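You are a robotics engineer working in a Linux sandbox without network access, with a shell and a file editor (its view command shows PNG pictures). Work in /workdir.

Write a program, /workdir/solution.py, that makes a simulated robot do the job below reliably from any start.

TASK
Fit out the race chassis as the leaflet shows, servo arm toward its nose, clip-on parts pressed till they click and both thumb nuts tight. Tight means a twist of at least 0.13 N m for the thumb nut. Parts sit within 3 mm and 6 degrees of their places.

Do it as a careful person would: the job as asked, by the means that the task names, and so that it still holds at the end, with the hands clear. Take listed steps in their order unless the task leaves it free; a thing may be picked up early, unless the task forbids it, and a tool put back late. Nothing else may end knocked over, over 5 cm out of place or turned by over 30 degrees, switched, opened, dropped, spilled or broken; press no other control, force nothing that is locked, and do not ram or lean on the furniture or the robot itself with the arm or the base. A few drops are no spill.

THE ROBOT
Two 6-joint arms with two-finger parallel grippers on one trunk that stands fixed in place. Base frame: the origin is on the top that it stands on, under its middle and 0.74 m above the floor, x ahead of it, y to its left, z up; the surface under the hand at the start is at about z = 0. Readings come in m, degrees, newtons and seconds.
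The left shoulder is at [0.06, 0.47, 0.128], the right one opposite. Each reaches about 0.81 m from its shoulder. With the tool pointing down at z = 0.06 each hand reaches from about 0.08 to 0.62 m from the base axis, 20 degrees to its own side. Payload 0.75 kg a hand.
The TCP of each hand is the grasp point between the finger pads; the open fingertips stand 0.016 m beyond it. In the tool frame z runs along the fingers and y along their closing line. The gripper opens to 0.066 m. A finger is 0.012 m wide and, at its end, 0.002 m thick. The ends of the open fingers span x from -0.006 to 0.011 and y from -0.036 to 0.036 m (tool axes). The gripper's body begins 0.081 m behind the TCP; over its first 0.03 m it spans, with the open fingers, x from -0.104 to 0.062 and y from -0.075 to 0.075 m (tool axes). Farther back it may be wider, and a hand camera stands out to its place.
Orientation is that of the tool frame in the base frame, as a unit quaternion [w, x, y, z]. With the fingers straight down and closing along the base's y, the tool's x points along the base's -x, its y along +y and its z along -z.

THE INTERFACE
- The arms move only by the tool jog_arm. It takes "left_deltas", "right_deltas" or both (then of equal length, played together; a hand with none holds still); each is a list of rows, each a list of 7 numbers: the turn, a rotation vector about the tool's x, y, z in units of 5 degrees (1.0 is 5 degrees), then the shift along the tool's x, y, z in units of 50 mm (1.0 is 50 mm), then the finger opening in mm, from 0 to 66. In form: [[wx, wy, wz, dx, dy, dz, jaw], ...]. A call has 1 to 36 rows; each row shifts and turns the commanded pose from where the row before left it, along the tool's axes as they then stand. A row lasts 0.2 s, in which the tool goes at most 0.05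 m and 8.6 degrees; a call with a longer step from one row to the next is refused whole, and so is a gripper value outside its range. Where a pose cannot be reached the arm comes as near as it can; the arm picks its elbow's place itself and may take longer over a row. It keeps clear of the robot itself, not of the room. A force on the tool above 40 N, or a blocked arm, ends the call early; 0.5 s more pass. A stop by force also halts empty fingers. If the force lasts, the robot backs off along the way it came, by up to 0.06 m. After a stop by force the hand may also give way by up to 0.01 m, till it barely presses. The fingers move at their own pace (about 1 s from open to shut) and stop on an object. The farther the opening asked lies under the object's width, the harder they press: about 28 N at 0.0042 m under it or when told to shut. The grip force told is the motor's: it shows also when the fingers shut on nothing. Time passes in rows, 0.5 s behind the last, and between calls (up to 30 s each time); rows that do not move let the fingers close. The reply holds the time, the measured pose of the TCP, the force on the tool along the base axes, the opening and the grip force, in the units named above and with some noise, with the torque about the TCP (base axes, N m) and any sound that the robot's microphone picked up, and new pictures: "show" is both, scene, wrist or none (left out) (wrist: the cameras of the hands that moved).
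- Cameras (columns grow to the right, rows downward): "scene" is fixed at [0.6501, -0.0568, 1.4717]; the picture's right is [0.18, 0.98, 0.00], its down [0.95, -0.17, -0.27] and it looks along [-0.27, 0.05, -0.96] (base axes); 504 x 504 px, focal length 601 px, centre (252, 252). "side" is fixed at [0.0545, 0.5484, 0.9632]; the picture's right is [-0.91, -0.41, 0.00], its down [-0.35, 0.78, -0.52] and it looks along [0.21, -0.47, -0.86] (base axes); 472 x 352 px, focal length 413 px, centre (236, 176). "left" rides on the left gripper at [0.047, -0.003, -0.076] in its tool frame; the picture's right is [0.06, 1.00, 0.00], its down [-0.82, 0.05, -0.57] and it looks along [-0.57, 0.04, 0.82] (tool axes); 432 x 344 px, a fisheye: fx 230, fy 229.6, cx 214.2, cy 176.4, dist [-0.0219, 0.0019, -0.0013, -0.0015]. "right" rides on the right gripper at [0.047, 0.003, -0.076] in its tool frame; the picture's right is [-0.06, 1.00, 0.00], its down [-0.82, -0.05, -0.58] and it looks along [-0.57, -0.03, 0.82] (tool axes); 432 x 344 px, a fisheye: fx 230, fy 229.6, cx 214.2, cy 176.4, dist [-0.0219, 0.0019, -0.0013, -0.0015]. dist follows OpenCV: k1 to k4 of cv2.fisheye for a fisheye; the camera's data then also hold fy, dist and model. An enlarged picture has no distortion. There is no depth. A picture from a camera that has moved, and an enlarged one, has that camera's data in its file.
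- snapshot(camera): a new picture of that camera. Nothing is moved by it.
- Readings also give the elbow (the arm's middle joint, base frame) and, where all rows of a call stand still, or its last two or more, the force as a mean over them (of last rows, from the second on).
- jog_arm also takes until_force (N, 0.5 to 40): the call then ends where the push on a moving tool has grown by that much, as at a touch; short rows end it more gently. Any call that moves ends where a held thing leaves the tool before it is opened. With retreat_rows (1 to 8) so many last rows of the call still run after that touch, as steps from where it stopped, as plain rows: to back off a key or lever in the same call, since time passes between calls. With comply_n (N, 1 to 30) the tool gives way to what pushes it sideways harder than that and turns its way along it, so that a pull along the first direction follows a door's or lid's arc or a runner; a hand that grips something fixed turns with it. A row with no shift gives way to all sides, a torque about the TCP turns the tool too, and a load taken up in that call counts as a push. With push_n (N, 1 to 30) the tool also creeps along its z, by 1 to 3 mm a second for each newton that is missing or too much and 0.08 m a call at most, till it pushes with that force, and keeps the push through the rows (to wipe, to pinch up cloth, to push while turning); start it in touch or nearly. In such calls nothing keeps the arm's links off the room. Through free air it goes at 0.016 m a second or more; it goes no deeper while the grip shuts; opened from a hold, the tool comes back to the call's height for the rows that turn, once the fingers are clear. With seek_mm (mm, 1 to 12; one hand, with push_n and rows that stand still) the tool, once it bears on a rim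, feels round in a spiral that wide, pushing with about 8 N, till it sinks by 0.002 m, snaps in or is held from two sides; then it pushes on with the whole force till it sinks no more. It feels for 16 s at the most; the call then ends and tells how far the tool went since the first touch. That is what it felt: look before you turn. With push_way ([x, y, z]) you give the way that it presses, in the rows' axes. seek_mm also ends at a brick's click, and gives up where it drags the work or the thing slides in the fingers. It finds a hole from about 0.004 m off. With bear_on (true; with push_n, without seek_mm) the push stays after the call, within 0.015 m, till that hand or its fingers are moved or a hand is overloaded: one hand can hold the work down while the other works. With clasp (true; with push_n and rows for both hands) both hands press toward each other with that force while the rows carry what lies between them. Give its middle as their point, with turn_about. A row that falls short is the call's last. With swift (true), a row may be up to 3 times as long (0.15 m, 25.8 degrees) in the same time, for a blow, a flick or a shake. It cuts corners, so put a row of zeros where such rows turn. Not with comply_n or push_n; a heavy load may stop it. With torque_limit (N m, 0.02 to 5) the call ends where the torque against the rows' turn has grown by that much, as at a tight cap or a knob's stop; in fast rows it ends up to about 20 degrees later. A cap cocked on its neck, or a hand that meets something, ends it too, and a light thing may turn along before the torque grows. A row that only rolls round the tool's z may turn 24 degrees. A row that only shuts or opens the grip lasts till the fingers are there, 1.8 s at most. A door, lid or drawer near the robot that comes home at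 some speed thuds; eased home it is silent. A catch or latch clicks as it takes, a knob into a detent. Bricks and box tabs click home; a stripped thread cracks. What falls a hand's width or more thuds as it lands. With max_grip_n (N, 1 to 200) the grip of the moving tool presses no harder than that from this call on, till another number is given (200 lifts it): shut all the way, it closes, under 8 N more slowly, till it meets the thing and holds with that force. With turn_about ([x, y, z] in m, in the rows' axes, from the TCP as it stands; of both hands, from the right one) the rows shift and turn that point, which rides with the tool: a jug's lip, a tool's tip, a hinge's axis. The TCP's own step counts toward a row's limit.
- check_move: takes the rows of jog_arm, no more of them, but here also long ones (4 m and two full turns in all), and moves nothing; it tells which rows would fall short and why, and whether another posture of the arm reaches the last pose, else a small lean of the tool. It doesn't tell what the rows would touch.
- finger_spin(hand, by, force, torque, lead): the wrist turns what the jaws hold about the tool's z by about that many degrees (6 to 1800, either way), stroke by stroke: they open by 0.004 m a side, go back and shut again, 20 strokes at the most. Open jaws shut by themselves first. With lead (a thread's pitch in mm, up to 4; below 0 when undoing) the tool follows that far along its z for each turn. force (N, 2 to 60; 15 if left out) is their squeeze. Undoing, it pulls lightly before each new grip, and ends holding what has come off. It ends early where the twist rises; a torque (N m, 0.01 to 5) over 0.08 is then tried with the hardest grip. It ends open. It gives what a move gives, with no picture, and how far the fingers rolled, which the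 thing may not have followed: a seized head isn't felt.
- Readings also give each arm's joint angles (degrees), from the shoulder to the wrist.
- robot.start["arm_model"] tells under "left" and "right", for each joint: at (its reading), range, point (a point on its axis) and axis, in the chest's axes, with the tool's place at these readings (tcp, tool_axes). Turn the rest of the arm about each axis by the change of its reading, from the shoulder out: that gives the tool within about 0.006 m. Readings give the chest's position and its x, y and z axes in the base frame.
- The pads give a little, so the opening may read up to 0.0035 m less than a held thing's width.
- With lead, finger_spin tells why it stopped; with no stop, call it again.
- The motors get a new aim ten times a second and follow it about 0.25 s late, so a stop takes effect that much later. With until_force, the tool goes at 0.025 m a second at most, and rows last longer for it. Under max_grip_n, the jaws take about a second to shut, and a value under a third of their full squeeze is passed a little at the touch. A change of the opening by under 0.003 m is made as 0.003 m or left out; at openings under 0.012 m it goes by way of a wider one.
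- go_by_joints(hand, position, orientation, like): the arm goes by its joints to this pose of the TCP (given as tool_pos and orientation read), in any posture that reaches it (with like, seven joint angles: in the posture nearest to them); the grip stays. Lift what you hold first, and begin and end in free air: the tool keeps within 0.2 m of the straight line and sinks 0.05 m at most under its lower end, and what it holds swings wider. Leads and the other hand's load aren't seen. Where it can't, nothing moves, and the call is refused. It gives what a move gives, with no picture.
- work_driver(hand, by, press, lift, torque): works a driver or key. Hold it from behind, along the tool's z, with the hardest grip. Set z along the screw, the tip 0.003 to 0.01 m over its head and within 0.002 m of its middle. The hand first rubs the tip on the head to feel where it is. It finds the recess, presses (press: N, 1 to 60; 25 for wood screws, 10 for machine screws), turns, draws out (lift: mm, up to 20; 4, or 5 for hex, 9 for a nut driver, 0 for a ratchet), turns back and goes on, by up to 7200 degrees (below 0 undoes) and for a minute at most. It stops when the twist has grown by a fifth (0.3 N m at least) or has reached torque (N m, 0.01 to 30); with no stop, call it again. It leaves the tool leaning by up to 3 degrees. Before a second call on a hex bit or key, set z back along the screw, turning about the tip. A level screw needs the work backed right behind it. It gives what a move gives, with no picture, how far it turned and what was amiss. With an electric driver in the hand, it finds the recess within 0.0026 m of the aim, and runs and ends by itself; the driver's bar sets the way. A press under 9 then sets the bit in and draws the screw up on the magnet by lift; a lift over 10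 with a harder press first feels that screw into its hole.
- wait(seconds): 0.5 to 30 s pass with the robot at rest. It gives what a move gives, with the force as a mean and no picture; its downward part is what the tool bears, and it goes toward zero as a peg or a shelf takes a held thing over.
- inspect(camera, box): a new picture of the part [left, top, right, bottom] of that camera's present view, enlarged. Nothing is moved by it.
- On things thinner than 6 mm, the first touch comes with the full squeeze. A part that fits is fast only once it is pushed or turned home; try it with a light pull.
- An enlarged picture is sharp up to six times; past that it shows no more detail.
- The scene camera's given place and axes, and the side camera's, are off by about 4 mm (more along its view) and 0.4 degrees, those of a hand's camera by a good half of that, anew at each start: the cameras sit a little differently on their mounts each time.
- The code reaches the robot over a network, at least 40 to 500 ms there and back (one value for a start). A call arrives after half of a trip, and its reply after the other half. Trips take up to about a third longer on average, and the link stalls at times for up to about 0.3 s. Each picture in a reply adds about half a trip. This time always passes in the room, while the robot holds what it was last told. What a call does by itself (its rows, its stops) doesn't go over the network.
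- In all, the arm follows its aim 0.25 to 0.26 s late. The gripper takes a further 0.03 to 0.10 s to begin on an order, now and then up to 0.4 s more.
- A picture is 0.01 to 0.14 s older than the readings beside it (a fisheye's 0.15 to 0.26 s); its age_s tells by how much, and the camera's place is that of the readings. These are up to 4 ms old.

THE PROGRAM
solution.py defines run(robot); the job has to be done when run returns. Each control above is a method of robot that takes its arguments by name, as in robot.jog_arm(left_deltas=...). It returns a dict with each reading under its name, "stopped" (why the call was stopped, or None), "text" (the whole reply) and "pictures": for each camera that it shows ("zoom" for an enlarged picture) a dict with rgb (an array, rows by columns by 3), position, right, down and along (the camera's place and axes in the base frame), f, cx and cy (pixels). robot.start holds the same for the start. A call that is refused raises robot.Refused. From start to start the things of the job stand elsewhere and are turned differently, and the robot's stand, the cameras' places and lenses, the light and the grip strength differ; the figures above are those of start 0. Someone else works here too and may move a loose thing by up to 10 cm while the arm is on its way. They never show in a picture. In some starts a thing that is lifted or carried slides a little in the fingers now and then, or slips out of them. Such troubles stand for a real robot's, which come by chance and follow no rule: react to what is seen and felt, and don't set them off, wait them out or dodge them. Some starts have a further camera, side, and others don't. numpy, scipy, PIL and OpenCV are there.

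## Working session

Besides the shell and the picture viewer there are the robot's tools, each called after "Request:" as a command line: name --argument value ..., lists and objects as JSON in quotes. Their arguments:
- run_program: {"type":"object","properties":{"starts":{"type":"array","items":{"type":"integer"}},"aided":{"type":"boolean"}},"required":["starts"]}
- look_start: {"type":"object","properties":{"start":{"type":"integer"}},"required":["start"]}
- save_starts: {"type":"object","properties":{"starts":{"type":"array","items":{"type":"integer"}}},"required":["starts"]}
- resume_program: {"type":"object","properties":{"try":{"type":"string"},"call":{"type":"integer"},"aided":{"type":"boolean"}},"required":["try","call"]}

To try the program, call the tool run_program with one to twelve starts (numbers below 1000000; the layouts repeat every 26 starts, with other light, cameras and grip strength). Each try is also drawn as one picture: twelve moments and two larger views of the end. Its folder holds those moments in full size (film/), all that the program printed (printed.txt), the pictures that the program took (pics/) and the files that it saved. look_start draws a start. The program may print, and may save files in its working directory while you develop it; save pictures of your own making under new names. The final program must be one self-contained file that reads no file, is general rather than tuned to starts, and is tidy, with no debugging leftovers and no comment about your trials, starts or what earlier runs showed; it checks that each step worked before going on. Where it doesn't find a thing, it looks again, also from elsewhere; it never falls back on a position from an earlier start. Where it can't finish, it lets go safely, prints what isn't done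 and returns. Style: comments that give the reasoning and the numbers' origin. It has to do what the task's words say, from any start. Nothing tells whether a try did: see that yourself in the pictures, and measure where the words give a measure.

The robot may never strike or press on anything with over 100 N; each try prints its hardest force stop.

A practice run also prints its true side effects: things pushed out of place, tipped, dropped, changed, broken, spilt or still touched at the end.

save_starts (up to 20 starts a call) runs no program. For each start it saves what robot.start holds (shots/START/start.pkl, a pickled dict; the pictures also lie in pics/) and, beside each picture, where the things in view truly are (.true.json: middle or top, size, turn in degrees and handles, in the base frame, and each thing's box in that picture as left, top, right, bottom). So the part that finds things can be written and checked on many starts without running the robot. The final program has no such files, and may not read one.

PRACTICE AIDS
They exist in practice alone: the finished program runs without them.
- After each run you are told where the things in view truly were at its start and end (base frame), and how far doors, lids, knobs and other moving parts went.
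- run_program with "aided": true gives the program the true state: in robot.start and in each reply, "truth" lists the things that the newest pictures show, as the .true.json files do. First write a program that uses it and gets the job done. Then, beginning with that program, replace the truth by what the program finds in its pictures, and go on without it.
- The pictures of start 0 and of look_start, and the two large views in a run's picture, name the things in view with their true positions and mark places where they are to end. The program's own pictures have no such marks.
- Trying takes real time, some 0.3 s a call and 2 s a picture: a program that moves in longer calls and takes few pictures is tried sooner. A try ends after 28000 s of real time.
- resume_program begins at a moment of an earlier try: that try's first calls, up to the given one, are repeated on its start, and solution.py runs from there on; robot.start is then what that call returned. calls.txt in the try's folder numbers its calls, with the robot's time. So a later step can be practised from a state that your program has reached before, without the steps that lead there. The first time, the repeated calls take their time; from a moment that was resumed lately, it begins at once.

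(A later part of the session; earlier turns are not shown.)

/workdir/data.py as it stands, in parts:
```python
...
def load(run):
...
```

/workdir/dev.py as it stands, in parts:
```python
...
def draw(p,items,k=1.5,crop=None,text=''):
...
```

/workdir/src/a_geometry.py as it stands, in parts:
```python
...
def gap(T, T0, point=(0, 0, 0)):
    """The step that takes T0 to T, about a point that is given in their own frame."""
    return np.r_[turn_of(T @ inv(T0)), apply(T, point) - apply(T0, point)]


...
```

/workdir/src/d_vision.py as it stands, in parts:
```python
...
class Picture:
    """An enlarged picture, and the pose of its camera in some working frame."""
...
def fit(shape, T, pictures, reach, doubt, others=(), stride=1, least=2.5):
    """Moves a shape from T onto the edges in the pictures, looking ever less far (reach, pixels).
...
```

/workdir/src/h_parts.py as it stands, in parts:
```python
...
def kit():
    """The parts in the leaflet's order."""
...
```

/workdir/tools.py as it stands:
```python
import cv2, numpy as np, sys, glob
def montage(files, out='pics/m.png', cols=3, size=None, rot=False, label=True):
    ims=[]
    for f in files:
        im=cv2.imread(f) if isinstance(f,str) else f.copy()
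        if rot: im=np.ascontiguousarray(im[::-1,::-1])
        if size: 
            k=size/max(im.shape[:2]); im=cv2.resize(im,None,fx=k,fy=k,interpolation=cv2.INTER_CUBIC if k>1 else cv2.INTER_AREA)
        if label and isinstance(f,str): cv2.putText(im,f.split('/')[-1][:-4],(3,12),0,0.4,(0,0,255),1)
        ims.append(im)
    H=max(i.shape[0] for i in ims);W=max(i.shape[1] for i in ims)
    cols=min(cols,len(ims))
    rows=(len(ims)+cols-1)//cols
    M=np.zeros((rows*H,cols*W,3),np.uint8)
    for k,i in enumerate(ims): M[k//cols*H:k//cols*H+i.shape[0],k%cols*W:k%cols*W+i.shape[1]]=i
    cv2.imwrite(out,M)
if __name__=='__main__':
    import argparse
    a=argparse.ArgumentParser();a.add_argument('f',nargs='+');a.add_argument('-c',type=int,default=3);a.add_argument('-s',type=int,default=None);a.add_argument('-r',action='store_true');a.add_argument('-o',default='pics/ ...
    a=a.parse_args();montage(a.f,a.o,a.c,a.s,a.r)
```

```bash
cd /workdir; cat src/j_bench.py; cat build.py rec.py
```

```text
# ----------------------------------------------------------------------------
# The bench: finding out where everything is. Only the hand cameras are used; the fixed ones
# are too far off to show the small parts, and a beam hides the chassis from one of them.
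# ----------------------------------------------------------------------------

class Trouble(Exception):
    """A step didn't work, and has to be tried anew."""


class GivenUp(Exception):
    """The job can't be finished."""


def obstacle(*solids):
    return Shape([prism(outline, low, high, 'any', axis, edges='') for outline, low, high, axis in solids])


TABLE = obstacle((rect(2000, 2000), -50, 0, 2))
POLE = obstacle((disc(110), 0, 45, 2), (rect(60, 60), 0, 900, 2))
ARM_FOOT = obstacle((disc(220), 0, 45, 2), (disc(160), 45, 220, 2))
# The leaflet leans on its stand behind the jig; this wedge keeps the hand's body off it.
LEAFLET = obstacle(([(205, 45), (275, 280), (370, 45)], -235, 270, 1))
BOARDS = [Shape([box(x, y, 0, 6, 'brass', edges='high')], 4) for x, y in [(270, 160), (320, 176)]]

# Middles of the pictures that cover the boards, and then the bench round them, from the chassis.
NEAR_TILES = [(x, y * side) for side in (1, -1) for x, y in [(-55, 260), (125, 260), (125, 420), (-55, 420)]]
FAR_TILES = [(x, y * side) for side in (-1, 1) for x, y in
             [(180, 570), (30, 570), (-100, 570), (240, 350), (-190, 270), (-200, 90), (30, 90)]]


@functools.cache
def fingers(jaw):
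    return Shape(finger_pieces(jaw))


def fingers_of(arm):
    return fingers(round(arm.width)), arm.tool


def unlikeliness(spot, part):
    """How badly a patch's size suits a part. A patch that is cut off may be any amount too small."""
    if spot.colour != part.colour:
        return np.inf
    excess = math.log(spot.area / part.area)
    misfit = abs(excess) if spot.whole else 0.7 + max(excess, -0.3 * excess)
    # Labels and shadows also pass for grey, so the coloured parts are settled first.
    return misfit + 0.3 * (spot.colour == 'grey')


class Bench:
    def __init__(self, robot):
        self.arms = [Arm(robot, 'left'), Arm(robot, 'right')]
        self.frame, self.chassis = Shape(chassis_pieces(), 3), None
        self.parts, self.boards, self.active = kit(), [], self.arms[1]

    def note(self, *words):  # DEBUG
        pass  # DEBUG
    show = keep = note  # DEBUG

    # What is known

    def place_of(self, part):
        return part.T if part.seat is None else self.chassis @ part.seat

    def objects(self, but=None):
        """The chassis and the parts, each as a shape with its pose."""
        return [(self.frame, self.chassis)] + [(p.shape, self.place_of(p)) for p in self.parts
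                                               if p is not but and self.place_of(p) is not None]

    def near(self, point, but=None):
        return [(shape, T) for shape, T in self.objects(but)
                if length(apply(T, shape.middle) - point) < 130 + shape.radius]

    def obstacles(self, but=None, ground=0.0):
        """All that a hand must keep off; ground lifts the table and the boards."""
        return ([(shape, shift(z=ground) @ T) for shape, T in [(TABLE, pose())] + self.boards]
                + [(POLE, pose()), (LEAFLET, shift(*self.chassis[:2, 3]))]
                + [(ARM_FOOT, shift(*arm.shoulder[:2])) for arm in self.arms] + self.objects(but))

    def missing(self):
        return [part for part in self.parts if self.place_of(part) is None]

    # Getting a view

    def use(self, arm):
        """Only one arm at a time is out over the bench."""
        if self.active is not arm:
            self.park(self.active)
        self.active = arm
        return arm

    @staticmethod
    def park(arm):
        arm.travel(shift(210, -450 * arm.side, 250) @ upright(0), jaw=OPEN)

    def arm_for(self, point):
        return min(self.arms, key=lambda arm: length(point - arm.shoulder))

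    def pictures_of(self, arm, point, size, distance, slant, headings):
        """Pictures of a point from these headings (0: from the shoulder), or the nearest to be had."""
        things, pictures = self.obstacles(), []
        bearing = math.degrees(math.atan2(*(point - arm.shoulder)[1::-1]))
        changes = sorted(grid(steps(160, 20), steps(30, 10)), key=lambda c: abs(c[0]) + 2.5 * abs(c[1]))
        for heading in headings:
            for off, more in changes:
                T = arm.viewpoint(point, distance, bearing + heading + off, slant + more)
                hand = apply(T, hand_points(OPEN))
                # Parts that aren't found yet stand 50 mm high at the most.
                if arm.solve(T) is not None and hand[:, 2].min() > 58 and clearance(hand, things) > 9:
                    stay_low = pictures and abs(point[1] - self.chassis[1, 3]) > 250
                    self.use(arm).travel(T, OPEN, min(TRAVEL_HEIGHT, T[2, 3]) if stay_low else TRAVEL_HEIGHT)
                    pictures.append(arm.zoom(point, size))
                    break
        return pictures

    # The chassis and the boards

    def find_chassis(self, arm):
        """Looks over the middle of the bench, and from elsewhere if the chassis isn't there."""
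        for y, yaw, slant in [(0, 55, 40), (0, 30, 30), (-120, 55, 40), (120, 55, 40)]:
            point = np.array([340, y, CHASSIS_HEIGHT])
            T = arm.viewpoint(point, 400, yaw * arm.side, slant)
            if arm.solve(T) is None:
                continue
            arm.travel(T, OPEN)
            picture = arm.zoom(point, 600)
            yaws = range(0, 360, 5) if self.chassis is None else turn_of(self.chassis)[2] + steps(10, 5)
            found = search(self.frame, [shift(*point) @ turn(Z * a) for a in yaws],
                           grid(steps(100, 4), steps(160, 4), [0]), [picture.overhead(point, 760, 1.25)],
                           2.5, stride=3)
            seen = max((fit(self.frame, T, [picture], 12, (3, 3, 3, 10, 10, 10)) for _, T in found),
                       key=lambda f: f.support)
            self.note('overview', arm.name, seen.support, seen.T[:3, 3])  # DEBUG
            if seen.support > 0.5:
                return picture, seen
        raise Trouble("the chassis can't be found")

    def calibrate(self):
        """Looks at the chassis from all round with both hands, and fits the arms to what they see."""
        sightings = []

        def add(arm, picture, seen):
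            sightings.append((arm, arm.reading, inv(picture.frame) @ seen.T, seen.information))
            self.chassis = calibrate(self.arms, seen.T if self.chassis is None else self.chassis,
                                     self.frame.middle, sightings)

        for arm in self.arms:
            add(arm, *self.find_chassis(self.use(arm)))
            own = -arm.side
            for k, (yaw, slant, distance, y) in enumerate(CALIBRATION_VIEWS):
                points = [self.chassis[:3, 3] + (-inward / 3, (y + inward) * own, 10) for inward in range(0, 161, 20)]
                for point in points:
                    T = arm.viewpoint(point, distance, yaw * own, slant)
                    if arm.solve(T) is not None:
                        arm.travel(T)
                        picture = arm.zoom(point, 260)
                        guess = slide(self.frame, self.chassis, picture, point, 75 if k < 3 else 30)
                        seen = fit(self.frame, guess, [picture], 14, (3, 3, 3, 10, 10, 10))
                        self.note('cal', arm.name, seen.support)  # DEBUG
                        if seen.support > 0.5:
                            add(arm, picture, seen)
                        break

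    def find_board(self, arm):
        """The board on this arm's side of the chassis, if there is one."""
        point = np.r_[self.chassis[:2, 3] + (10, -315 * arm.side), 6]
        for heading in (0, 50, -50):
            for picture in self.pictures_of(arm, point, 460, 400, 20, [heading]):
                plan, fits = picture.overhead(point, 640, 1.25), []
                for board in BOARDS:
                    poses = [shift(*point[:2]) @ turn(Z * a) for a in steps(30, 2.5)]
                    for _, T in search(board, poses, grid(steps(90, 3), steps(90, 3), [0]), [plan], 2.5, keep=2):
                        fits.append((fit(board, T, [picture], 10, (0.5, 0.5, 5, 9, 9, 1), [fingers_of(arm)]), board))
                seen, board = max(fits, key=lambda f: weight_of(f[0]))
                self.note('board', seen.support, BOARDS.index(board), gap(seen.T, shift(*point[:2])))  # DEBUG
                self.show([picture], board, seen.T)  # DEBUG
                if seen.support > 0.45:
                    return [(board, shift(*seen.T[:2, 3]) @ turn(Z * turn_of(seen.T)[2]))]
        return []

    def look_at_chassis(self, arm, part, also_hiding=()):
        """Renews the chassis' pose, as this camera sees it from where it is now."""
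        seat = apply(self.chassis, part.seats[0][:3, 3])
        point = seat + unit((arm.eye[:3, 3] - seat) * (1, 1, 0)) * 15
        picture = arm.zoom(point, 190)
        others = [fingers_of(arm), *also_hiding] + self.near(seat)[1:]
        seen = fit(self.frame, self.chassis, [picture], 9, (0.25, 0.25, 0.5, 1.5, 1.5, 1), others)
        if seen.support < 0.55:
            # The chassis has some play on its jig, and the jig lies loose.
            poses = [self.chassis @ turn(Z * a) for a in steps(5, 1)]
            for _, T in search(self.frame, poses, grid(steps(14, 1), steps(14, 1), [0]), [picture], 0.9, others):
                again = fit(self.frame, T, [picture], 9, (0.25, 0.25, 1.5, 3, 3, 1), others)
                seen = again if again.support > seen.support + 0.05 else seen
        self.note('chassis', seen.support, round(seen.count), gap(seen.T, self.chassis, part.seats[0][:3, 3]))  # DEBUG
        self.show([picture], self.frame, seen.T, others)  # DEBUG
        self.keep('chassis', part.name, self.chassis, picture)  # DEBUG
        self.chassis = seen.T
        return picture

    # The parts

    def spots_at(self, place):
        """The patches in one picture of 270 mm round a place on the bench."""
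        point = np.r_[place[:2], 15]
        arm, spots = self.arm_for(point), []
        for picture in self.pictures_of(arm, point, 270, 320, 20, [0]):
            spots += spots_in(picture, silhouette(picture, [(self.frame, self.chassis), fingers_of(arm)], 4), 15)
            self.show([picture], None, None)  # DEBUG
            self.keep('tile', picture, arm.tool, self.chassis)  # DEBUG
        return spots

    def explains(self, spot):
        """Whether a patch belongs to a part that is found already."""
        eye = spot.picture.frame[:3, 3]
        behind = spot.picture.on_level(spot.picture.project(spot.place), -5)
        return any(shape.hides(apply(inv(T), eye), apply(inv(T), [behind]), grow=2)[0]
                   for shape, T in self.objects()[1:])

    def identify(self, arm, point, parts, reach, levels=(0, 3, 6)):
        """Takes a close look at a point, and notes which of these parts lies there, and how."""
        radius = max(part.shape.radius for part in parts)

        def look(headings):
            return self.pictures_of(arm, point, 2 * (radius + reach) + 20, 150 + radius, 32, headings)

        pictures = look((-45, 45))
        if not pictures:
            return None
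        others, fits = self.near(point, parts[0]), []
        # Most parts lie flat, so that is tried for all of them before anything else.
        for stages, part in itertools.product((slice(1), slice(1, None)), parts):
            fits += [(seen, part) for seen in recognise(part, pictures, point, reach, others, levels, stages)]
            seen, part = max(fits, key=lambda f: weight_of(f[0]))
            if seen.support > part.clear + 0.15:
                break
        self.note('identify', [p.name for p in parts], part.name, seen.support, apply(seen.T, part.shape.middle), tilt_of(seen.T))  # DEBUG
        self.keep('identify', [p.name for p in parts], point, reach, pictures, part.name, seen.T)  # DEBUG
        if seen.support < part.clear:
            self.show(pictures, part.shape, seen.T)  # DEBUG
            return None
        seen, in_doubt = which_way(part, seen.T, pictures, others)
        if in_doubt:
            pictures += look((135, -135))
            seen, _ = which_way(part, seen.T, pictures, others)
        self.note('   way', seen.support, in_doubt, tilt_of(seen.T), turn_of(seen.T)[2])  # DEBUG
        self.show(pictures, part.shape, seen.T)  # DEBUG
        part.T, part.seen_by = seen.T, {arm}
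        return part

    def search_at(self, places, patience):
        """Looks over these places, and then closely at the patches that may be missing parts."""
        spots = [spot for place in places for spot in self.spots_at(place)]
        centres, tried = [place[:2] for place in places], []
        while spots and self.missing():
            def rank(spot):
                return (min(unlikeliness(spot, part) for part in self.missing())
                        + 0.25 * (self.arm_for(spot.place) is not self.active))

            spot = min(spots, key=rank)
            if rank(spot) > patience:
                return
            spots.remove(spot)
            if self.explains(spot) or any(length(spot.place - place) < 15 for place in tried):
                continue
            if not spot.whole and min(length(spot.place[:2] - centre) for centre in centres) > 60:
                centres.append(spot.place[:2])
                spots += self.spots_at(spot.place) if len(centres) < len(places) + 6 else []
                continue
            kinds = {part.name: part for part in self.missing()[::-1]}.values()
            parts = sorted((part for part in kinds if unlikeliness(spot, part) < rank(spot) + 0.7),
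                           key=lambda part: unlikeliness(spot, part))
            # The less of a part a patch covers, the farther it may lie from its middle.
            reach = 9 + parts[0].shape.radius * (0.25 + max(0.0, 0.8 - spot.area / parts[0].area))
            self.note('spot', spot.colour, spot.place, round(spot.area), spot.whole, rank(spot))  # DEBUG
            if not self.identify(self.arm_for(spot.place), spot.place, parts, reach):
                tried.append(spot.place)

    def take_stock(self):
        middle = self.chassis[:2, 3]
        self.boards = [board for arm in self.arms[::-1] for board in self.find_board(arm)]
        self.search_at([middle + tile for tile in NEAR_TILES], 1.6)

    def look_for(self, part):
        """Searches where a part was last seen, then round there, then all over the bench."""
        middle, rounds = self.chassis[:2, 3], []
        if part.last_seen is not None:
            last = part.last_seen[:2]
            rounds = [[last], list(last + grid((-90, 90), (-90, 90))), list(middle + NEAR_TILES)]
        for places in rounds + [[middle + tile] for tile in FAR_TILES] + [list(middle + NEAR_TILES)]:
            if part.T is None:
                self.search_at(places, 1.6)
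        if part.T is None:
            raise GivenUp(f"the {part.name} can't be found")
"""build.py [extras..] -> solution.py ; without extras the DEBUG lines are stripped (the final program)."""
import sys,glob
def build(extra=None):
    s='\n\n\n'.join(open(f).read().strip('\n') for f in sorted(glob.glob('/workdir/src/*.py')))+'\n'
    if not extra: s=''.join(l for l in s.splitlines(True) if '# DEBUG' not in l).replace('\n\n\n    #','\n\n    #')
    for f in extra or []: s+='\n\n'+open(f).read()
    open('/workdir/solution.py','w').write(s)
if __name__=='__main__': build(sys.argv[1:])
import pickle,traceback,time
np.set_printoptions(precision=2,suppress=True,linewidth=200)
class Rec:
    def __init__(s,robot): s.r=robot;s.start=robot.start;s.Refused=robot.Refused;s.log=[('start',robot.start)];s.tag='';s.truth={};s.base=0;s.first=robot.start
    def __getattr__(s,n):
        def f(**k):
            try: r=getattr(s.r,n)(**k)
            except s.Refused as e: s.log.append((n,s.tag,k,str(e)));raise
            s.log.append((n,s.tag,k,r));return r
        return f
    def save(s): pickle.dump(s.log,open('log.pkl','wb'));pickle.dump(KEPT,open('kept.pkl','wb'))
def draw(p,shape,T,others,text,k=1.0):
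    im=cv2.resize(p.rgb[...,::-1],None,fx=k,fy=k,interpolation=cv2.INTER_CUBIC)
    w=visible_edges(shape,T,p,others) if shape else []
    if len(w):
        e=Edges(shape,T,p,w,2.5);_,wt=e.match(np.zeros(len(w)),0.8);wt=wt/e.share
        for u,g in zip(e.pixel,wt):
            cv2.circle(im,tuple(int(v) for v in np.round(((u+.5)*k-.5)*16)),12,(0,255,0) if g>.5 else (255,0,255),-1,cv2.LINE_AA,4)
    im=np.ascontiguousarray(im[::-1,::-1]);cv2.putText(im,text,(3,16),0,0.55,(0,0,255),2)
    return im
def _note(self,*w): print(f'[{len(self.R.log)-1}]',*[round(float(x),2) if isinstance(x,float) else x for x in w])
def _show(self,pictures,shape,T,others=(),tag=''):
    for i,p in enumerate(pictures):
        n=len(self.R.log)-len(pictures)+i
        cv2.imwrite(f'v{n:04d}{tag}.jpg',draw(p,shape,T,others,f'{n}'))
Job.note=_note;Job.show=_show
KEPT=[]
def _plain(x):
    if isinstance(x,Picture): return dict(rgb=x.rgb,f=x.f,cx=x.centre[0]+.5,cy=x.centre[1]+.5,frame=x.frame)
    if isinstance(x,(list,tuple)): return [_plain(v) for v in x]
    return x
def _keep(self,*a): KEPT.append([len(self.R.log)-1]+_plain(a))
Job.keep=_keep
def run(robot):
    R=Rec(robot);J=Job(R);J.R=R;t0=time.process_time()
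    try: J.do()
    finally: R.save()
    print('cpu',round(time.process_time()-t0),'calls',len(R.log))
```

```bash
cd /workdir; grep -n "servo arm" runs/027_start28/printed.txt | head -20; awk '/plan cover/,0' runs/027_start28/printed.txt | head -80 | cut -c1-220
```

```text
28:[80] identify ['servo arm'] servo arm 0.77 [479.83 256.73   7.72] 89.5
168:[353] plan servo arm left stage 89 37.28 lean 95.0 pad [-3.2  7.7  8. ] w 32.5 ground 1.29 tilts 5.53 5.53
172:servo arm: the fingers missed it; trying again
174:[372] identify ['servo arm'] servo arm 0.77 [481.57 261.96   7.37] 89.57
176:[372] plan servo arm left stage 90 37.93 lean -110.0 pad [-3.2  7.7  8. ] w 32.5 ground 0.98 tilts 20.45 20.45
181:servo arm: it isn't seen between the fingers; trying again
183:[397] identify ['servo arm'] servo arm 0.72 [471.02 266.77  10.65] 89.98
185:servo arm: there is no way to take it; trying again
187:[408] identify ['servo arm'] servo arm 0.72 [470.77 266.9   10.81] 90.01
189:servo arm: there is no way to take it; trying again
191:[419] identify ['servo arm'] servo arm 0.72 [470.97 266.83  11.03] 89.95
193:servo arm: there is no way to take it; trying again
195:[430] identify ['servo arm'] servo arm 0.72 [470.88 266.81  11.03] 89.99
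197:servo arm: there is no way to take it; trying again
199:[441] identify ['servo arm'] servo arm 0.72 [470.78 266.91  10.88] 89.98
201:servo arm: there is no way to take it; trying again
203:[452] identify ['servo arm'] servo arm 0.72 [470.66 266.82  10.74] 89.93
205:servo arm: there is no way to take it; trying again
207:[463] identify ['servo arm'] servo arm 0.71 [470.8  266.74  10.93] 90.05
209:servo arm: there is no way to take it; trying again
[322] plan cover left seat 0.08 lean 0.0 pad [ 0.  0. 11.] w 37.7 ground 1.83 tilts 8.39 0.17
[326] hover 0.83 [-0.72  0.98 -0.07  0.48 -0.21 -0.19]
[332] at grasp [-0.18  0.24 -0.24 -0.09 -0.23 -0.05]
[333] width 37.2 37.7 30.0
[335] in hand 0.7 [ 0.39  0.03 -0.25  0.1  -0.19  0.1 ]  37.2
[339] in hand 0.68 [-0.25 -1.19 -0.08  0.2  -0.01 -0.03]  37.2
[340] chassis 0.71 528 [-0.03 -0.08  0.24  0.06  0.51 -0.71]
[342] over seat [ 0.04 -0.13  0.1  -0.36 -0.26 22.16]
[343] in hand 0.69 [ 0.19 -0.13  0.01 -0.05 -0.04 -0.  ]  37.2
[344] chassis 0.69 547 [-0.   -0.03 -0.07 -0.1   0.36 -0.3 ]
[345] over seat [ 0.22  0.06 -0.12  0.1   0.24 17.48]
[346] pressed 2 [-0.13 -0.12 -0.16  0.29 -0.14  1.44] [ 2.5 -6.9 14.7] 
[347] pressed 6 [-0.33 -0.3  -0.19  0.29 -0.33  1.4 ] [ 0.6  1.4 12.8] 
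[348] pressed 10 [-0.25 -0.24 -0.19  0.06 -0.1   1.31] [ 2.7 -5.7 18.2] 
[349] pressed 14 [-0.32 -0.4  -0.23  0.04  0.09  0.38] [  6.5 -10.1  21.3] snap
[353] chassis 0.74 629 [ 0.03  0.01 -0.11 -0.08 -0.32  0.38]
[353] after 0.89
[353] sits 0.19 0.22 0.73
[353] plan servo arm left stage 89 37.28 lean 95.0 pad [-3.2  7.7  8. ] w 32.5 ground 1.29 tilts 5.53 5.53
[357] hover 0.65 [-0.27  0.15 -0.22  0.3   0.56 -0.52]
[360] at grasp [-0.16 -0.09 -0.19 -0.21  0.07  0.79]
[361] width 0.0 32.5 23.3
servo arm: the fingers missed it; trying again
[367] spot red [479.34 260.07  15.  ] 400 True 0.05
[372] identify ['servo arm'] servo arm 0.77 [481.57 261.96   7.37] 89.57
[372]    way 0.77 False 89.55 -8.59
[372] plan servo arm left stage 90 37.93 lean -110.0 pad [-3.2  7.7  8. ] w 32.5 ground 0.98 tilts 20.45 20.45
[376] hover 0.74 [-0.39  0.07  0.08  0.29  0.63 -0.24]
[383] at grasp [ 0.13  0.1  -0.03  0.09  0.35 -0.7 ]
[384] width 28.2 32.5 30.0
[386] in hand 0.21 [ 0.02 17.73 -0.22 -2.9  -0.98 -0.34] SLID 14.4
servo arm: it isn't seen between the fingers; trying again
[392] spot red [472.51 266.07  15.  ] 313 True 0.19
[397] identify ['servo arm'] servo arm 0.72 [471.02 266.77  10.65] 89.98
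[397]    way 0.72 False 89.99 55.88
servo arm: there is no way to take it; trying again
[403] spot red [472.42 265.93  15.  ] 316 True 0.19
[408] identify ['servo arm'] servo arm 0.72 [470.77 266.9   10.81] 90.01
[408]    way 0.72 False 90.01 55.97
servo arm: there is no way to take it; trying again
[414] spot red [472.37 266.02  15.  ] 317 True 0.18
[419] identify ['servo arm'] servo arm 0.72 [470.97 266.83  11.03] 89.95
[419]    way 0.72 False 89.95 55.99
servo arm: there is no way to take it; trying again
[425] spot red [472.05 266.08  15.  ] 314 True 0.19
[430] identify ['servo arm'] servo arm 0.72 [470.88 266.81  11.03] 89.99
[430]    way 0.72 False 89.99 55.92
servo arm: there is no way to take it; trying again
[436] spot red [472.   266.12  15.  ] 310 True 0.2
[441] identify ['servo arm'] servo arm 0.72 [470.78 266.91  10.88] 89.98
[441]    way 0.72 False 89.98 55.99
servo arm: there is no way to take it; trying again
[447] spot red [472.38 266.35  15.  ] 313 True 0.19
[452] identify ['servo arm'] servo arm 0.72 [470.66 266.82  10.74] 89.93
[452]    way 0.72 False 89.93 55.99
servo arm: there is no way to take it; trying again
[458] spot red [471.84 266.58  15.  ] 310 True 0.2
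[463] identify ['servo arm'] servo arm 0.71 [470.8  266.74  10.93] 90.05
[463]    way 0.71 False 90.05 55.87
servo arm: there is no way to take it; trying again
[469] spot red [472.06 266.28  15.  ] 314 True 0.19
[474] identify ['servo arm'] servo arm 0.71 [471.19 266.78  10.96] 89.92
[474]    way 0.71 False 89.92 55.57
servo arm: there is no way to take it; trying again
[480] spot red [472.33 265.95  15.  ] 306 True 0.22
[485] identify ['servo arm'] servo arm 0.72 [470.84 266.98  10.79] 89.98
[485]    way 0.72 False 89.98 56.03
servo arm: there is no way to take it; trying again
[491] spot red [472.96 265.64  15.  ] 301 True 0.23
[496] identify ['servo arm'] servo arm 0.72 [470.78 266.84  11.  ] 89.95
[496]    way 0.72 False 89.96 56.0
servo arm: there is no way to take it; trying again
[502] spot red [471.98 266.17  15.  ] 311 True 0.2
[507] identify ['servo arm'] servo arm 0.71 [470.83 266.88  10.93] 89.95
[507]    way 0.71 False 89.96 56.06
servo arm: there is no way to take it; trying again
[513] spot red [472.74 266.17  15.  ] 310 True 0.2
[518] identify ['servo arm'] servo arm 0.72 [470.79 266.95  11.1 ] 89.93
[518]    way 0.72 False 89.93 55.97
servo arm: there is no way to take it; trying again
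```

```bash
cd /workdir; export OMP_NUM_THREADS=1 OPENBLAS_NUM_THREADS=1; cat sv.py; python sv.py 027_start28 79 80 357 371 372 376 386 396 397 c3 s430
```

```text
import sys,glob,cv2
from tools import montage
run=sys.argv[1];run=sorted(glob.glob('runs/*'))[-1] if run=='-' else glob.glob(f'runs/{run}*')[0]
ids=[a for a in sys.argv[2:] if not a.startswith(('c','s'))];cols=[int(a[1:]) for a in sys.argv[2:] if a[0]=='c'] or [4];size=[int(a[1:]) for a in sys.argv[2:] if a[0]=='s'] or [None]
F=[]
for a in ids:
    lo,hi=map(int,a.split('-')) if '-' in a else (int(a),int(a))
    F+=[f for f in sorted(glob.glob(run+'/v*.jpg')) if lo<=int(f.split('/v')[-1][:4])<=hi]
montage([cv2.imread(f) for f in F],cols=cols[0],size=size[0])
```

View /workdir/pics/m.png

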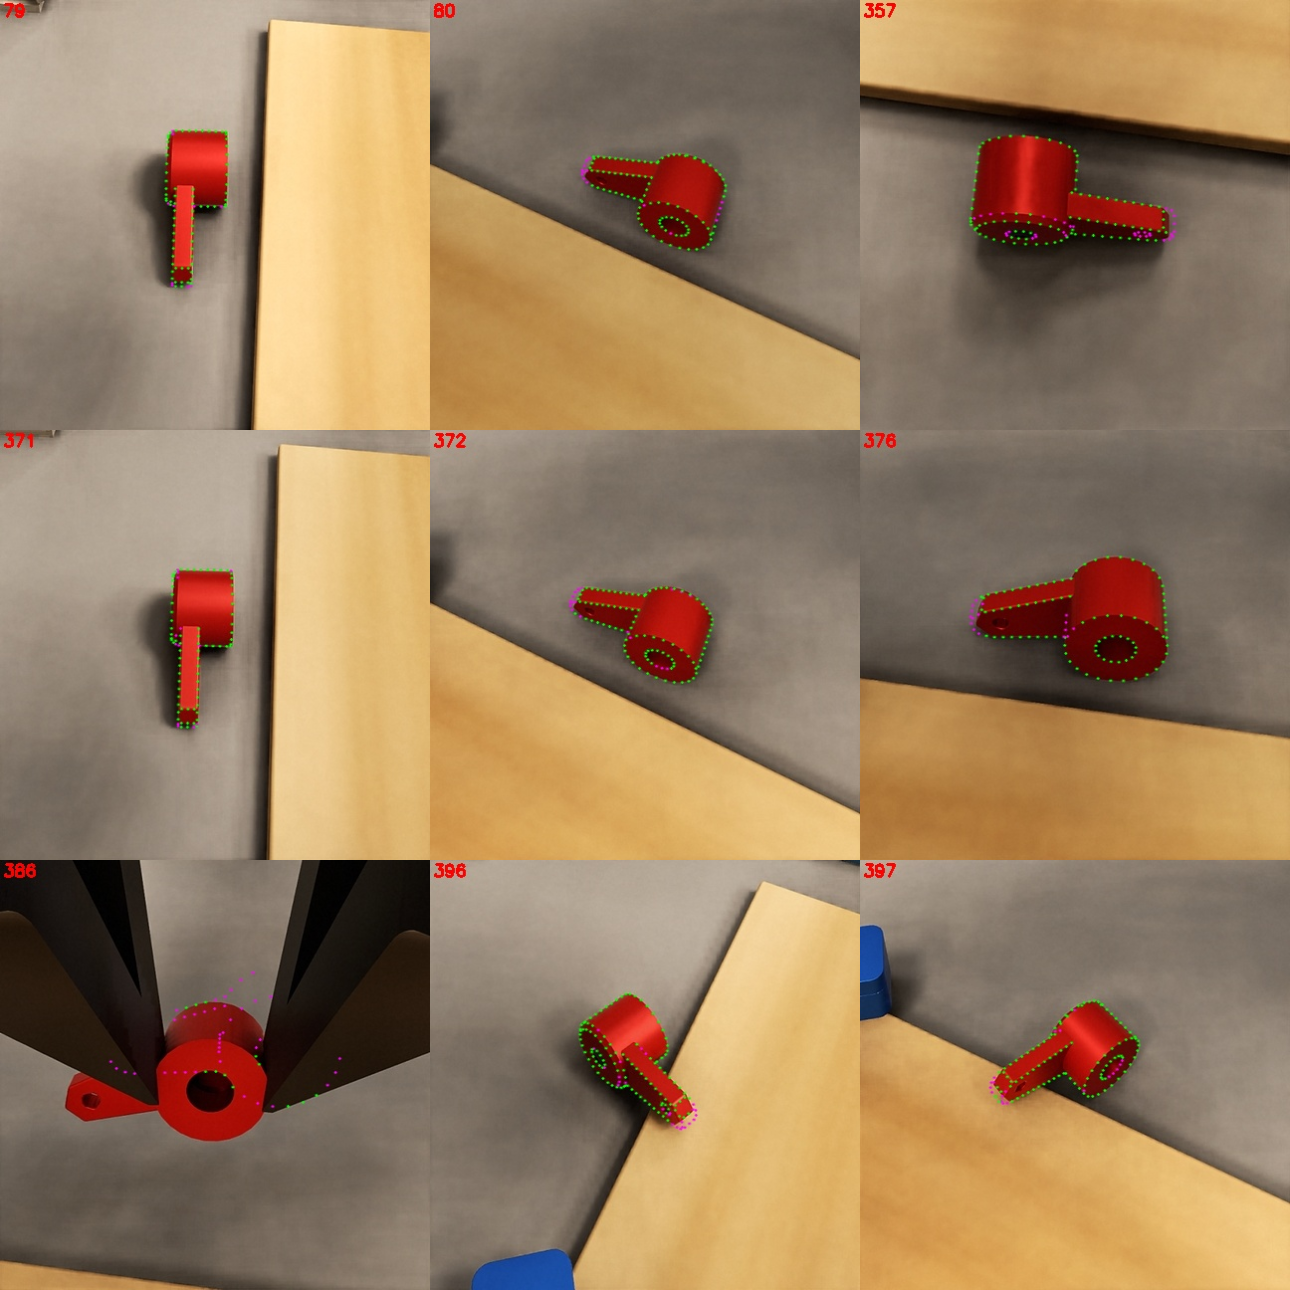

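```bash
cd /workdir; grep -n "sits\|after\|plan \|seated" runs/027_start18/printed.txt | cut -c1-160 | head -70; grep -n "stroke\| nut " runs/027_start18/printed.txt | cut -c1-260
```

```text
63:[150] plan speed controller left seat 0.3 lean 0.0 pad [ 0.  0. 12.] w 40.0 ground 0.14 tilts 0.26 0.35
78:[181] seated 0.56 -0.01 2.22
80:[185] after 0.77
81:[185] sits 0.15 0.27 9.7
84:[193] sits 0.89 -0.52 1.03
85:[193] plan receiver left seat 0.68 lean 0.0 pad [ 0.   0.  11.5] w 24.0 ground -0.63 tilts 0.1 0.34
100:[221] seated 0.14 -0.18 0.94
102:[225] after 0.79
103:[225] sits 0.03 -0.05 0.38
104:[225] plan servo left seat 0.4 lean 0.0 pad [ 0.  0. 27.] w 20.0 ground -1.07 tilts 0.83 0.24
119:[250] seated 0.51 -1.58 0.28
121:[254] after 0.59
122:[254] sits 2.1 0.4 5.41
125:[262] sits 1.41 -1.43 0.72
126:[262] plan fan left seat 0.43 lean 0.0 pad [0.  0.  9.5] w 30.0 ground 0.12 tilts 0.1 0.22
141:[294] after 0.8
142:[294] sits 0.19 0.76 0.83
143:[294] plan cover left seat 0.1 lean 5.0 pad [ 0.  0. 11.] w 37.7 ground 1.09 tilts 6.34 4.86
158:[325] after 0.89
159:[325] sits 0.18 0.15 0.47
160:[325] plan servo arm left seat 0.2 lean 0.0 pad [0.  0.  6.5] w 16.0 ground -0.33 tilts 1.18 0.32
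176:[355] after 0.72
177:[355] sits 0.19 -0.05 1.3
178:[355] plan motor right seat 1.59 lean 5.0 pad [ 0.   0.  17.5] w 36.0 ground -3.0 tilts 4.96 4.75
193:[393] seated 0.94 0.32 0.35
195:[397] after 0.83
196:[397] sits 0.17 -1.77 0.65
197:[397] plan heat sink right seat 0.49 lean 0.0 pad [ 0.  0. 25.] w 44.0 ground -0.81 tilts 8.53 0.41
212:[430] after 0.66
213:[430] sits 0.38 0.14 0.59
214:[430] plan battery right seat 1.9 lean 0.0 pad [ 0.   0.  21.5] w 47.0 ground -2.7 tilts 0.78 0.27
229:[456] seated 0.29 -1.19 0.45
231:[460] after 0.84
232:[460] sits 0.29 -0.89 1.18
233:[460] plan brace right seat 0.0 lean 0.0 pad [0.  0.  9.5] w 13.5 ground 1.22 tilts 0.73 0.22
248:[488] seated 0.76 0.59 0.46
250:[492] after 0.84
251:[492] sits 0.91 0.21 5.02
254:[498] sits 0.7 -0.12 0.91
255:[498] plan nut left seat 0.01 lean 0.0 pad [0. 0. 7.] w 18.6 ground 1.04 tilts 0.92 0.31
269:[536] seated 0.32 5.46 0.06
285:[711] plan nut left seat 0.17 lean -5.0 pad [0. 0. 7.] w 18.6 ground 0.76 tilts 4.3 5.09
299:[740] seated 0.57 9.94 0.26
309:[753] seated 0.61 9.34 0.47
319:[764] seated 0.09 5.34 0.2
335:[957] plan wing right seat 0.0 lean 0.0 pad [  0.  -39.3  18. ] w 2.6 ground 2.12 tilts 0.16 0.44
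350:[987] seated 0.35 0.81 1.41
352:[991] after 0.81
353:[991] sits 0.81 0.88 0.26
354:[991] plan clamp left stage 0 4.17 lean 0.0 pad [0. 0. 7.] w 52.0 ground -1.18 tilts 0.16 0.0
361:[1013] plan clamp right seat 0.17 lean -5.0 pad [0. 0. 7.] w 52.0 ground -2.05 tilts 4.94 4.96
364:[1022] plan clamp right seat 0.17 lean -5.0 pad [0. 0. 7.] w 52.0 ground -2.39 tilts 5.42 4.96
378:[1050] after 0.9
379:[1050] sits 0.49 0.06 1.13
31:[89] identify ['nut'] nut 0.56 [461.29 236.45  13.65] 0.92
43:[113] identify ['nut'] nut 0.55 [436.66 321.97  13.35] 0.92
255:[498] plan nut left seat 0.01 lean 0.0 pad [0. 0. 7.] w 18.6 ground 1.04 tilts 0.92 0.31
271:[547] nut 0.61 [ 0.04  0.   -0.68  0.16 -0.5   5.58]
272:[568] stroke 0.03 [-0.03  0.02  0.01  0.04  0.02  0.02  0.   -0.01  0.01  0.01  0.05 -0.03  0.02  0.03] 17.4 
273:[574] nut 0.57 [-0.03  0.02 10.59  0.45 -0.83  4.58]
274:[592] stroke 0.03 [ 0.05 -0.04  0.   -0.05  0.03 -0.01 -0.01 -0.01 -0.01 -0.02 -0.03 -0.02  0.02 -0.05] 17.8 
275:[598] nut 0.61 [-0.02 -0.02  7.96 -0.39  0.34  3.62]
276:[615] stroke 0.03 [ 0.04  0.03 -0.01 -0.03  0.02  0.01 -0.04  0.01 -0.03  0.01 -0.   -0.02  0.05  0.04] 17.4 
277:[621] nut 0.62 [-0.01  0.01  5.79  0.02  0.15  3.07]
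278:[640] stroke 0.03 [ 0.    0.01  0.   -0.    0.01  0.03 -0.03  0.02  0.03  0.02  0.04 -0.01 -0.03 -0.01] 17.6 
279:[646] nut 0.61 [ 0.02  0.    0.39 -0.36  0.4   2.37]
280:[663] stroke 0.03 [-0.03  0.01  0.01 -0.01  0.02  0.01  0.01  0.01 -0.01  0.02  0.01  0.   -0.02  0.02] 17.6 
281:[669] nut 0.58 [ 0.04  0.03 -1.55 -0.24  0.42  1.92]
282:[687] stroke 0.03 [-0.02 -0.01  0.04  0.05  0.05 -0.01  0.04  0.02  0.01  0.03  0.04 -0.02  0.04 -0.03] 17.4 
283:[693] nut 0.57 [-0.02  0.09 12.82 -0.24  1.24  0.82]
284:[708] stroke 0.03 [ 0.    0.05  0.    0.02  0.01  0.04 -0.03 -0.02 -0.01 -0.01  0.07  0.15  0.2 ] 17.8 
285:[711] plan nut left seat 0.17 lean -5.0 pad [0. 0. 7.] w 18.6 ground 0.76 tilts 4.3 5.09
321:[776] nut 0.56 [ 0.05 -0.   -6.69 -0.15  1.1   6.5 ]
322:[800] stroke -0.01 [0.09 0.07 0.02 0.08 0.05 0.07 0.08 0.06 0.08 0.05 0.03 0.   0.04 0.05 0.1  0.04 0.05 0.04 0.06] 17.4 
323:[806] nut 0.51 [ 0.04 -0.01 -4.62  0.41  1.4   5.14]
324:[828] stroke -0.01 [0.05 0.05 0.03 0.03 0.05 0.02 0.06 0.05 0.07 0.07 0.07 0.03 0.04 0.03 0.03 0.06 0.1 ] 17.4 
325:[834] nut 0.55 [-0.09 -0.03  7.78  0.55  1.37  4.46]
326:[850] stroke -0.0 [0.06 0.02 0.04 0.07 0.03 0.04 0.04 0.05 0.05 0.05 0.05 0.03 0.05 0.04 0.07] 17.6 
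327:[856] nut 0.52 [-0.04 -0.03  1.25  0.61  1.53  3.85]
328:[875] stroke 0.0 [ 0.04  0.01  0.04  0.01  0.02 -0.    0.04  0.04  0.02  0.    0.03  0.    0.04 -0.  ] 17.6 
329:[881] nut 0.53 [-0.03 -0.01  2.96  0.66  0.7   3.17]
330:[902] stroke -0.0 [0.05 0.08 0.03 0.01 0.08 0.06 0.04 0.04 0.05 0.04 0.05 0.07 0.05 0.06 0.05 0.05] 17.4 
331:[908] nut 0.53 [ 0.03 -0.04 -4.11  0.65  0.89  2.3 ]
332:[926] stroke 0.0 [0.05 0.05 0.07 0.05 0.04 0.05 0.06 0.05 0.01 0.04 0.03 0.02 0.06 0.03 0.05] 17.8 
333:[932] nut 0.53 [ 0.02 -0.04 -7.29  0.67  1.01  1.77]
334:[954] stroke 0.0 [0.03 0.04 0.04 0.04 0.05 0.09 0.07 0.04 0.02 0.06 0.01 0.02 0.07 0.08 0.1  0.06 0.25] 17.4 
```

```bash
cd /workdir; cat dev.py replay.py | head -150; ls runs | tail -20
```

```text
import pickle,glob,sys,json,time
import numpy as np, cv2
np.set_printoptions(precision=2,suppress=True,linewidth=200)
for _f in sorted(glob.glob('/workdir/src/*.py')): exec(compile(open(_f).read(),_f,'exec'))
from tools import montage
def frame_of(c): return pose(Rotation.from_matrix(np.c_[c['right'],c['down'],c['along']]).as_matrix(),np.array(c['position'])*1e3)
def tool_of(r,h):
    q=r[h+'_orientation'];return pose(Rotation.from_quat([q[1],q[2],q[3],q[0]]).as_matrix(),np.array(r[h+'_tool_pos'])*1e3)
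def views(run,tag):
    L=pickle.load(open(f'/workdir/runs/{run}/log.pkl','rb'));out=[];last=L[0][1]
    for i,e in enumerate(L[1:],1):
        if 'clock' in e[3]: last=e[3]
        if e[0]=='inspect' and e[1]==tag:
            c=e[3]['pictures']['zoom'];p=Picture(c,frame_of(c));p.i=i;p.hand=e[2]['camera'];p.read=last;p.start=L[0][1];p.raw=p.frame.copy();out.append(p)
    return out
def draw(p,items,k=1.5,crop=None,text=''):
    im=cv2.resize(p.rgb[...,::-1],None,fx=k,fy=k,interpolation=cv2.INTER_CUBIC);allp=[]
    for it in items:
        shape,T=it[:2];others=it[2] if len(it)>2 else ()
        w=visible_edges(shape,T,p,others)
        if not len(w): continue
        e=Edges(shape,T,p,w,2.5);_,wt=e.match(np.zeros(len(w)),0.8);wt=wt/e.share
        for u,g in zip(e.pixel,wt):
            cv2.circle(im,tuple(int(v) for v in np.round(((u+.5)*k-.5)*16)),12,(0,255,0) if g>.5 else (255,0,255),-1,cv2.LINE_AA,4)
        allp.append(e.pixel)
    if crop is not None and allp:
        a=np.concatenate(allp)*k;c=(a.min(0)+a.max(0))/2;r=(a.max(0)-a.min(0)).max()/2+crop
        im=cv2.getRectSubPix(im,(int(2*r),int(2*r)),tuple(np.round(c)))
    im=np.ascontiguousarray(im[::-1,::-1]);cv2.putText(im,f"{getattr(p,'i','')} {text}",(3,16),0,0.55,(0,0,255),2)
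    return im
def bundle(build,par,free,obs,iters=4,reach=4,sigma=2.0,doubt=(5,5,5,20,20,20)):
    """obs: list of [picture,T,others]; refines par (dict) and the Ts."""
    par=dict(par);par0=dict(par)
    for it in range(iters):
        counts=[];orig=Shape.samples_on
        Shape.samples_on=staticmethod(lambda a,b,s:(counts.append(orig(a,b,s)),counts[-1])[1])
        S=build(par);V=[]
        for n in free:
            c=iter(counts);Shape.samples_on=staticmethod(lambda a,b,s:next(c))
            q=dict(par);q[n]+=0.02;V.append(build(q))
        Shape.samples_on=staticmethod(orig)
        n=len(free);H=np.eye(n)/sigma**2;g=np.array([par0[k]-par[k] for k in free])/sigma**2;sup=[];res=[]
        for o in obs:
            p=o[0];oth=o[2] if len(o)>2 else ()
            f=fit(S,o[1],[p],reach,doubt,oth);o[1]=T=f.T;sup.append(f.support)
            w=visible_edges(S,T,p,oth);e=Edges(S,T,p,w,reach*1.5)
            off,wt=e.match(np.zeros(len(w)),max(0.7,reach/2.5*(1-it/iters)))
            eye=apply(inv(T),p.frame[:3,3])
            J=np.array([((p.project(apply(T,v.edge_points(eye,w)[0]))-e.pixel)*e.normal).sum(1)/0.02 for v in V]).T
            J[np.abs(J)>50]=0
            A=e.rates;Q=np.linalg.inv(A.T*wt@A+np.diag(1/np.square(doubt)));B=J.T*wt@A
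            H+=J.T*wt@J-B@Q@B.T;g+=J.T*wt@off-B@Q@(A.T*wt@off);res.append(np.sqrt(wt@off**2/wt.sum()))
        d=np.linalg.solve(H,g)
        for k,v in zip(free,d): par[k]+=v
    sd=np.sqrt(np.diag(np.linalg.inv(H)))
    print('support %.2f min %.2f rms %.2f'%(np.mean(sup),np.min(sup),np.mean(res)),' '.join(f'{k}={par[k]:.2f}'+(f'(~{s:.1f})' if s>.25 else '') for k,s in zip(free,sd)))
    return par
def rectify(p,T,o,a,b,ra,rb,k=6,step=5):
    A,B=np.meshgrid(np.arange(ra[0]*k,ra[1]*k)/k,np.arange(rb[1]*k,rb[0]*k,-1)/k)
    Q=np.array(o)+A[...,None]*a+B[...,None]*b
    u=p.project(apply(T,Q)).astype('f4');im=cv2.remap(p.rgb[...,::-1],u[...,0],u[...,1],cv2.INTER_CUBIC)
    for i in range(-500,500,step):
        for j in range(-500,500,step):
            if ra[0]<i<ra[1] and rb[0]<j<rb[1]: cv2.circle(im,(int((i-ra[0])*k),int((rb[1]-j)*k)),1,(0,0,255) if i%10==0 and j%10==0 else (0,255,255),-1)
    for i in range(-500,500,10):
        if ra[0]<i<ra[1]: cv2.putText(im,str(i),(int((i-ra[0])*k)-8,12),0,0.4,(0,0,255))
        if rb[0]<i<rb[1]: cv2.putText(im,str(i),(0,int((rb[1]-i)*k)+4),0,0.4,(0,0,255))
    return im
def bestviews(obs,c,n,count=2):
    sc=[]
    for o in obs:
        p,T=o[:2];e=apply(inv(T),p.frame[:3,3])-c;u=p.project(apply(T,c))
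        sc.append((unit(e)@n)*p.f/length(e) if p.holds(u,45) else -9)
    return [obs[i] for i in np.argsort(sc)[::-1][:count]]
"""replay(run, patch): runs a try's own solution.py against its log."""
import pickle,glob,os,sys
class End(Exception): pass
def replay(run,patch=None,source=None,stop=None):
    run=glob.glob(f'/workdir/runs/{run}*')[0];L=pickle.load(open(run+'/log.pkl','rb'))
    class Refused(Exception): pass
    class Fake:
        start=L[0][1];k=0
        def __getattr__(s,n):
            def f(**kw):
                s.k+=1
                if s.k>=len(L) or (stop and s.k>stop): raise End()
                assert L[s.k][0]==n,(s.k,L[s.k][0],n)
                if isinstance(L[s.k][3],str): raise Refused(L[s.k][3])
                return L[s.k][3]
            return f
    Fake.Refused=Refused
    G={'__name__':'sol'};exec(compile(open(source or run+'/solution.py').read(),'sol','exec'),G)
    G['Rec'].save=lambda s:None
    os.makedirs('/tmp/rp',exist_ok=True);os.chdir('/tmp/rp');F=Fake()
    if patch: patch(G,F)
    try: G['run'](F)
    except End: pass
    os.chdir('/workdir');return G
018_start18
019_start18
020_start18
021_start18
022_start18
023_start18
024_start18
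025_start18
026_start27
026_start28
026_start29
026_start31
026_start34
026_start36
026_start37
026_start38
026_start40
026_start50
027_start18
027_start28
```

```bash
cd /workdir; export OMP_NUM_THREADS=1 OPENBLAS_NUM_THREADS=1; python sv.py 027_start18 185 254 492 397 c4 s430; ls runs/027_start18 | head -20
```

```text
calls.txt
film
film.png
kept.pkl
log.pkl
pics
printed.txt
solution.py
v0042.jpg
v0045.jpg
v0047.jpg
v0049.jpg
v0051.jpg
v0053.jpg
v0056.jpg
v0058.jpg
v0060.jpg
v0062.jpg
v0066.jpg
v0067.jpg
```

View /workdir/pics/m.png

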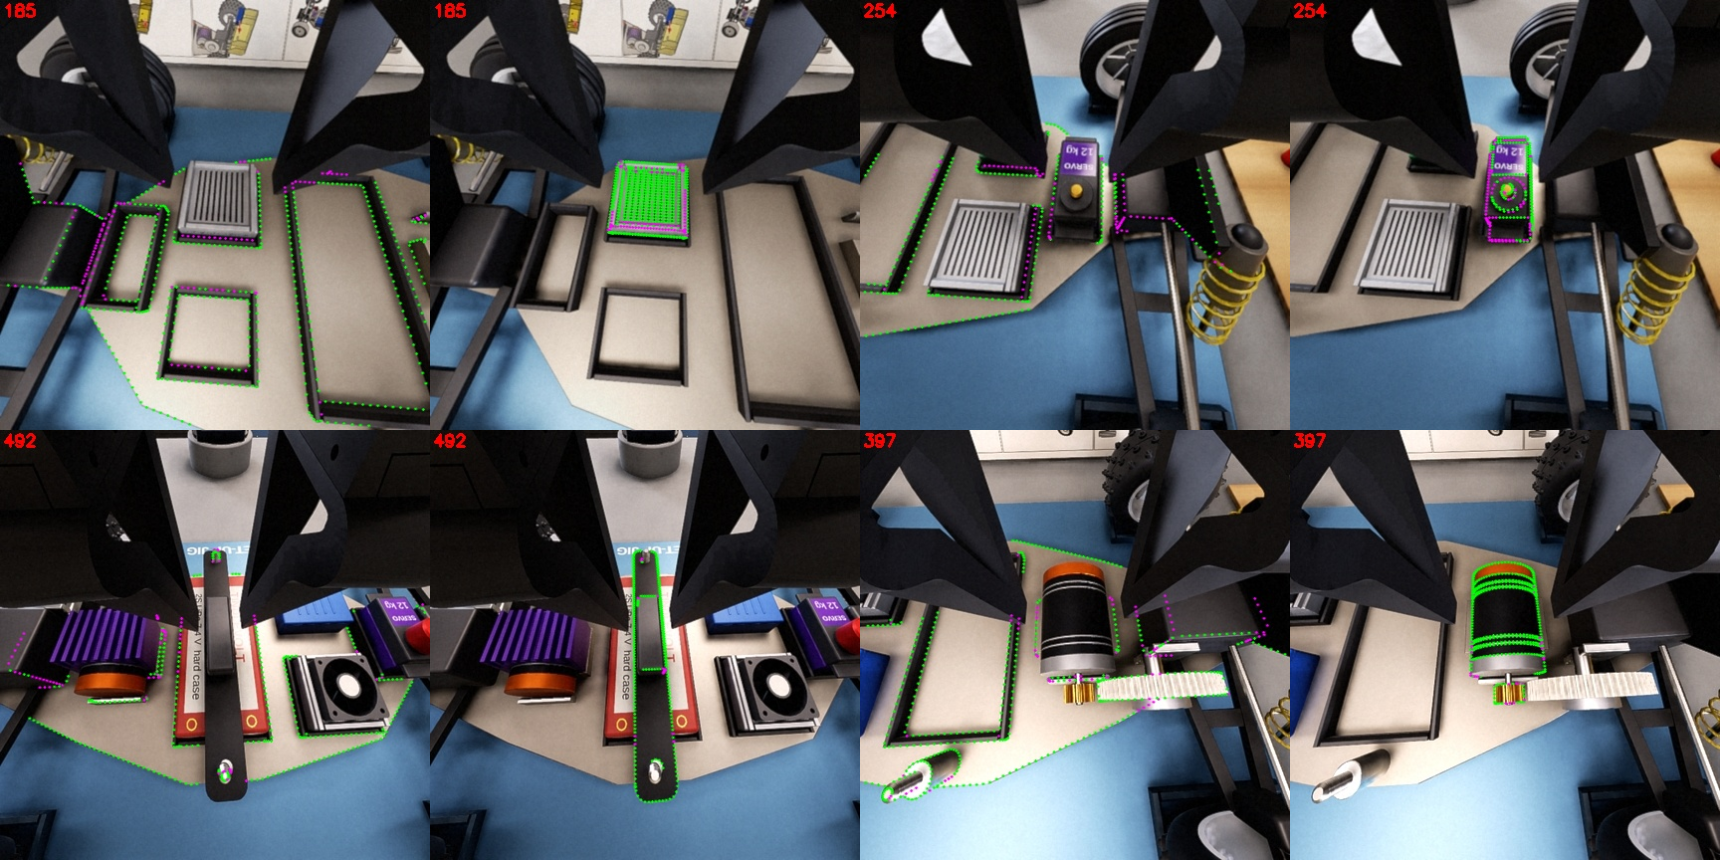

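```bash
cd /workdir; export OMP_NUM_THREADS=1 OPENBLAS_NUM_THREADS=1; cat data.py; cat > t25.py <<'E'
from dev import *
K=pickle.load(open('runs/027_start18/kept.pkl','rb'))+pickle.load(open('runs/027_start28/kept.pkl','rb'))
P={p.name:p for p in kit()}
ims=[]
for r in K:
    if r[1]=='identify' and r[6]=='servo':
        pics=[Picture(d,d['frame']) for d in r[5]]
        for p in pics:
            f=fit(P['servo'].shape,r[7],[p],8,(5,5,5,5,5,5))
            print(r[0],f.support,gap(f.T,r[7],P['servo'].shape.middle))
            ims.append(draw(p,[(P['servo'].shape,f.T)],k=2.5,crop=15))
montage(ims[:6],cols=3,size=560)
E
python t25.py
```

```text
from dev import *
def pic(d): return Picture(d,d['frame'])
def load(run):
    K=pickle.load(open(glob.glob(f'/workdir/runs/{run}/kept.pkl')[0],'rb'));D=dict(overview=[],tile=[],close=[])
    for k in K:
        if k[1]=='truth': D['truth']=k[2]
        if k[1]=='chassis': D['chassis']=k[2]
        if k[1]=='overview': D['overview'].append(pic(k[3]))
        if k[1]=='tile': p=pic(k[4]);p.spot=k[3];p.tool=k[5];p.hand=k[2];D['tile'].append(p)
        if k[1]=='close': D['close'].append((k[2],k[3],[pic(x) for x in k[4]]))
    return D
STARTS=[27,28,31,36,37,40,50,34,38,29]
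def bgr(p): return np.ascontiguousarray(p.rgb[::-1,::-1,::-1])
125 0.705576212969857 [-0.3   0.34  0.07 -0.4  -1.98 -1.77]
125 0.7167791272321548 [ 0.07 -0.08 -0.34  0.93  1.56 -2.11]
262 0.7143525843136737 [ 0.07 -1.2   0.86 -0.35 -0.77 -0.8 ]
262 0.5184611890353213 [-0.22  0.55  0.36 -0.11  0.75  0.79]
130 0.8008233930001731 [ 0.23  0.06  0.08 -0.47 -0.45 -0.43]
130 0.8086189191476882 [-0.45 -0.22 -0.19  0.57  0.51 -0.06]
```

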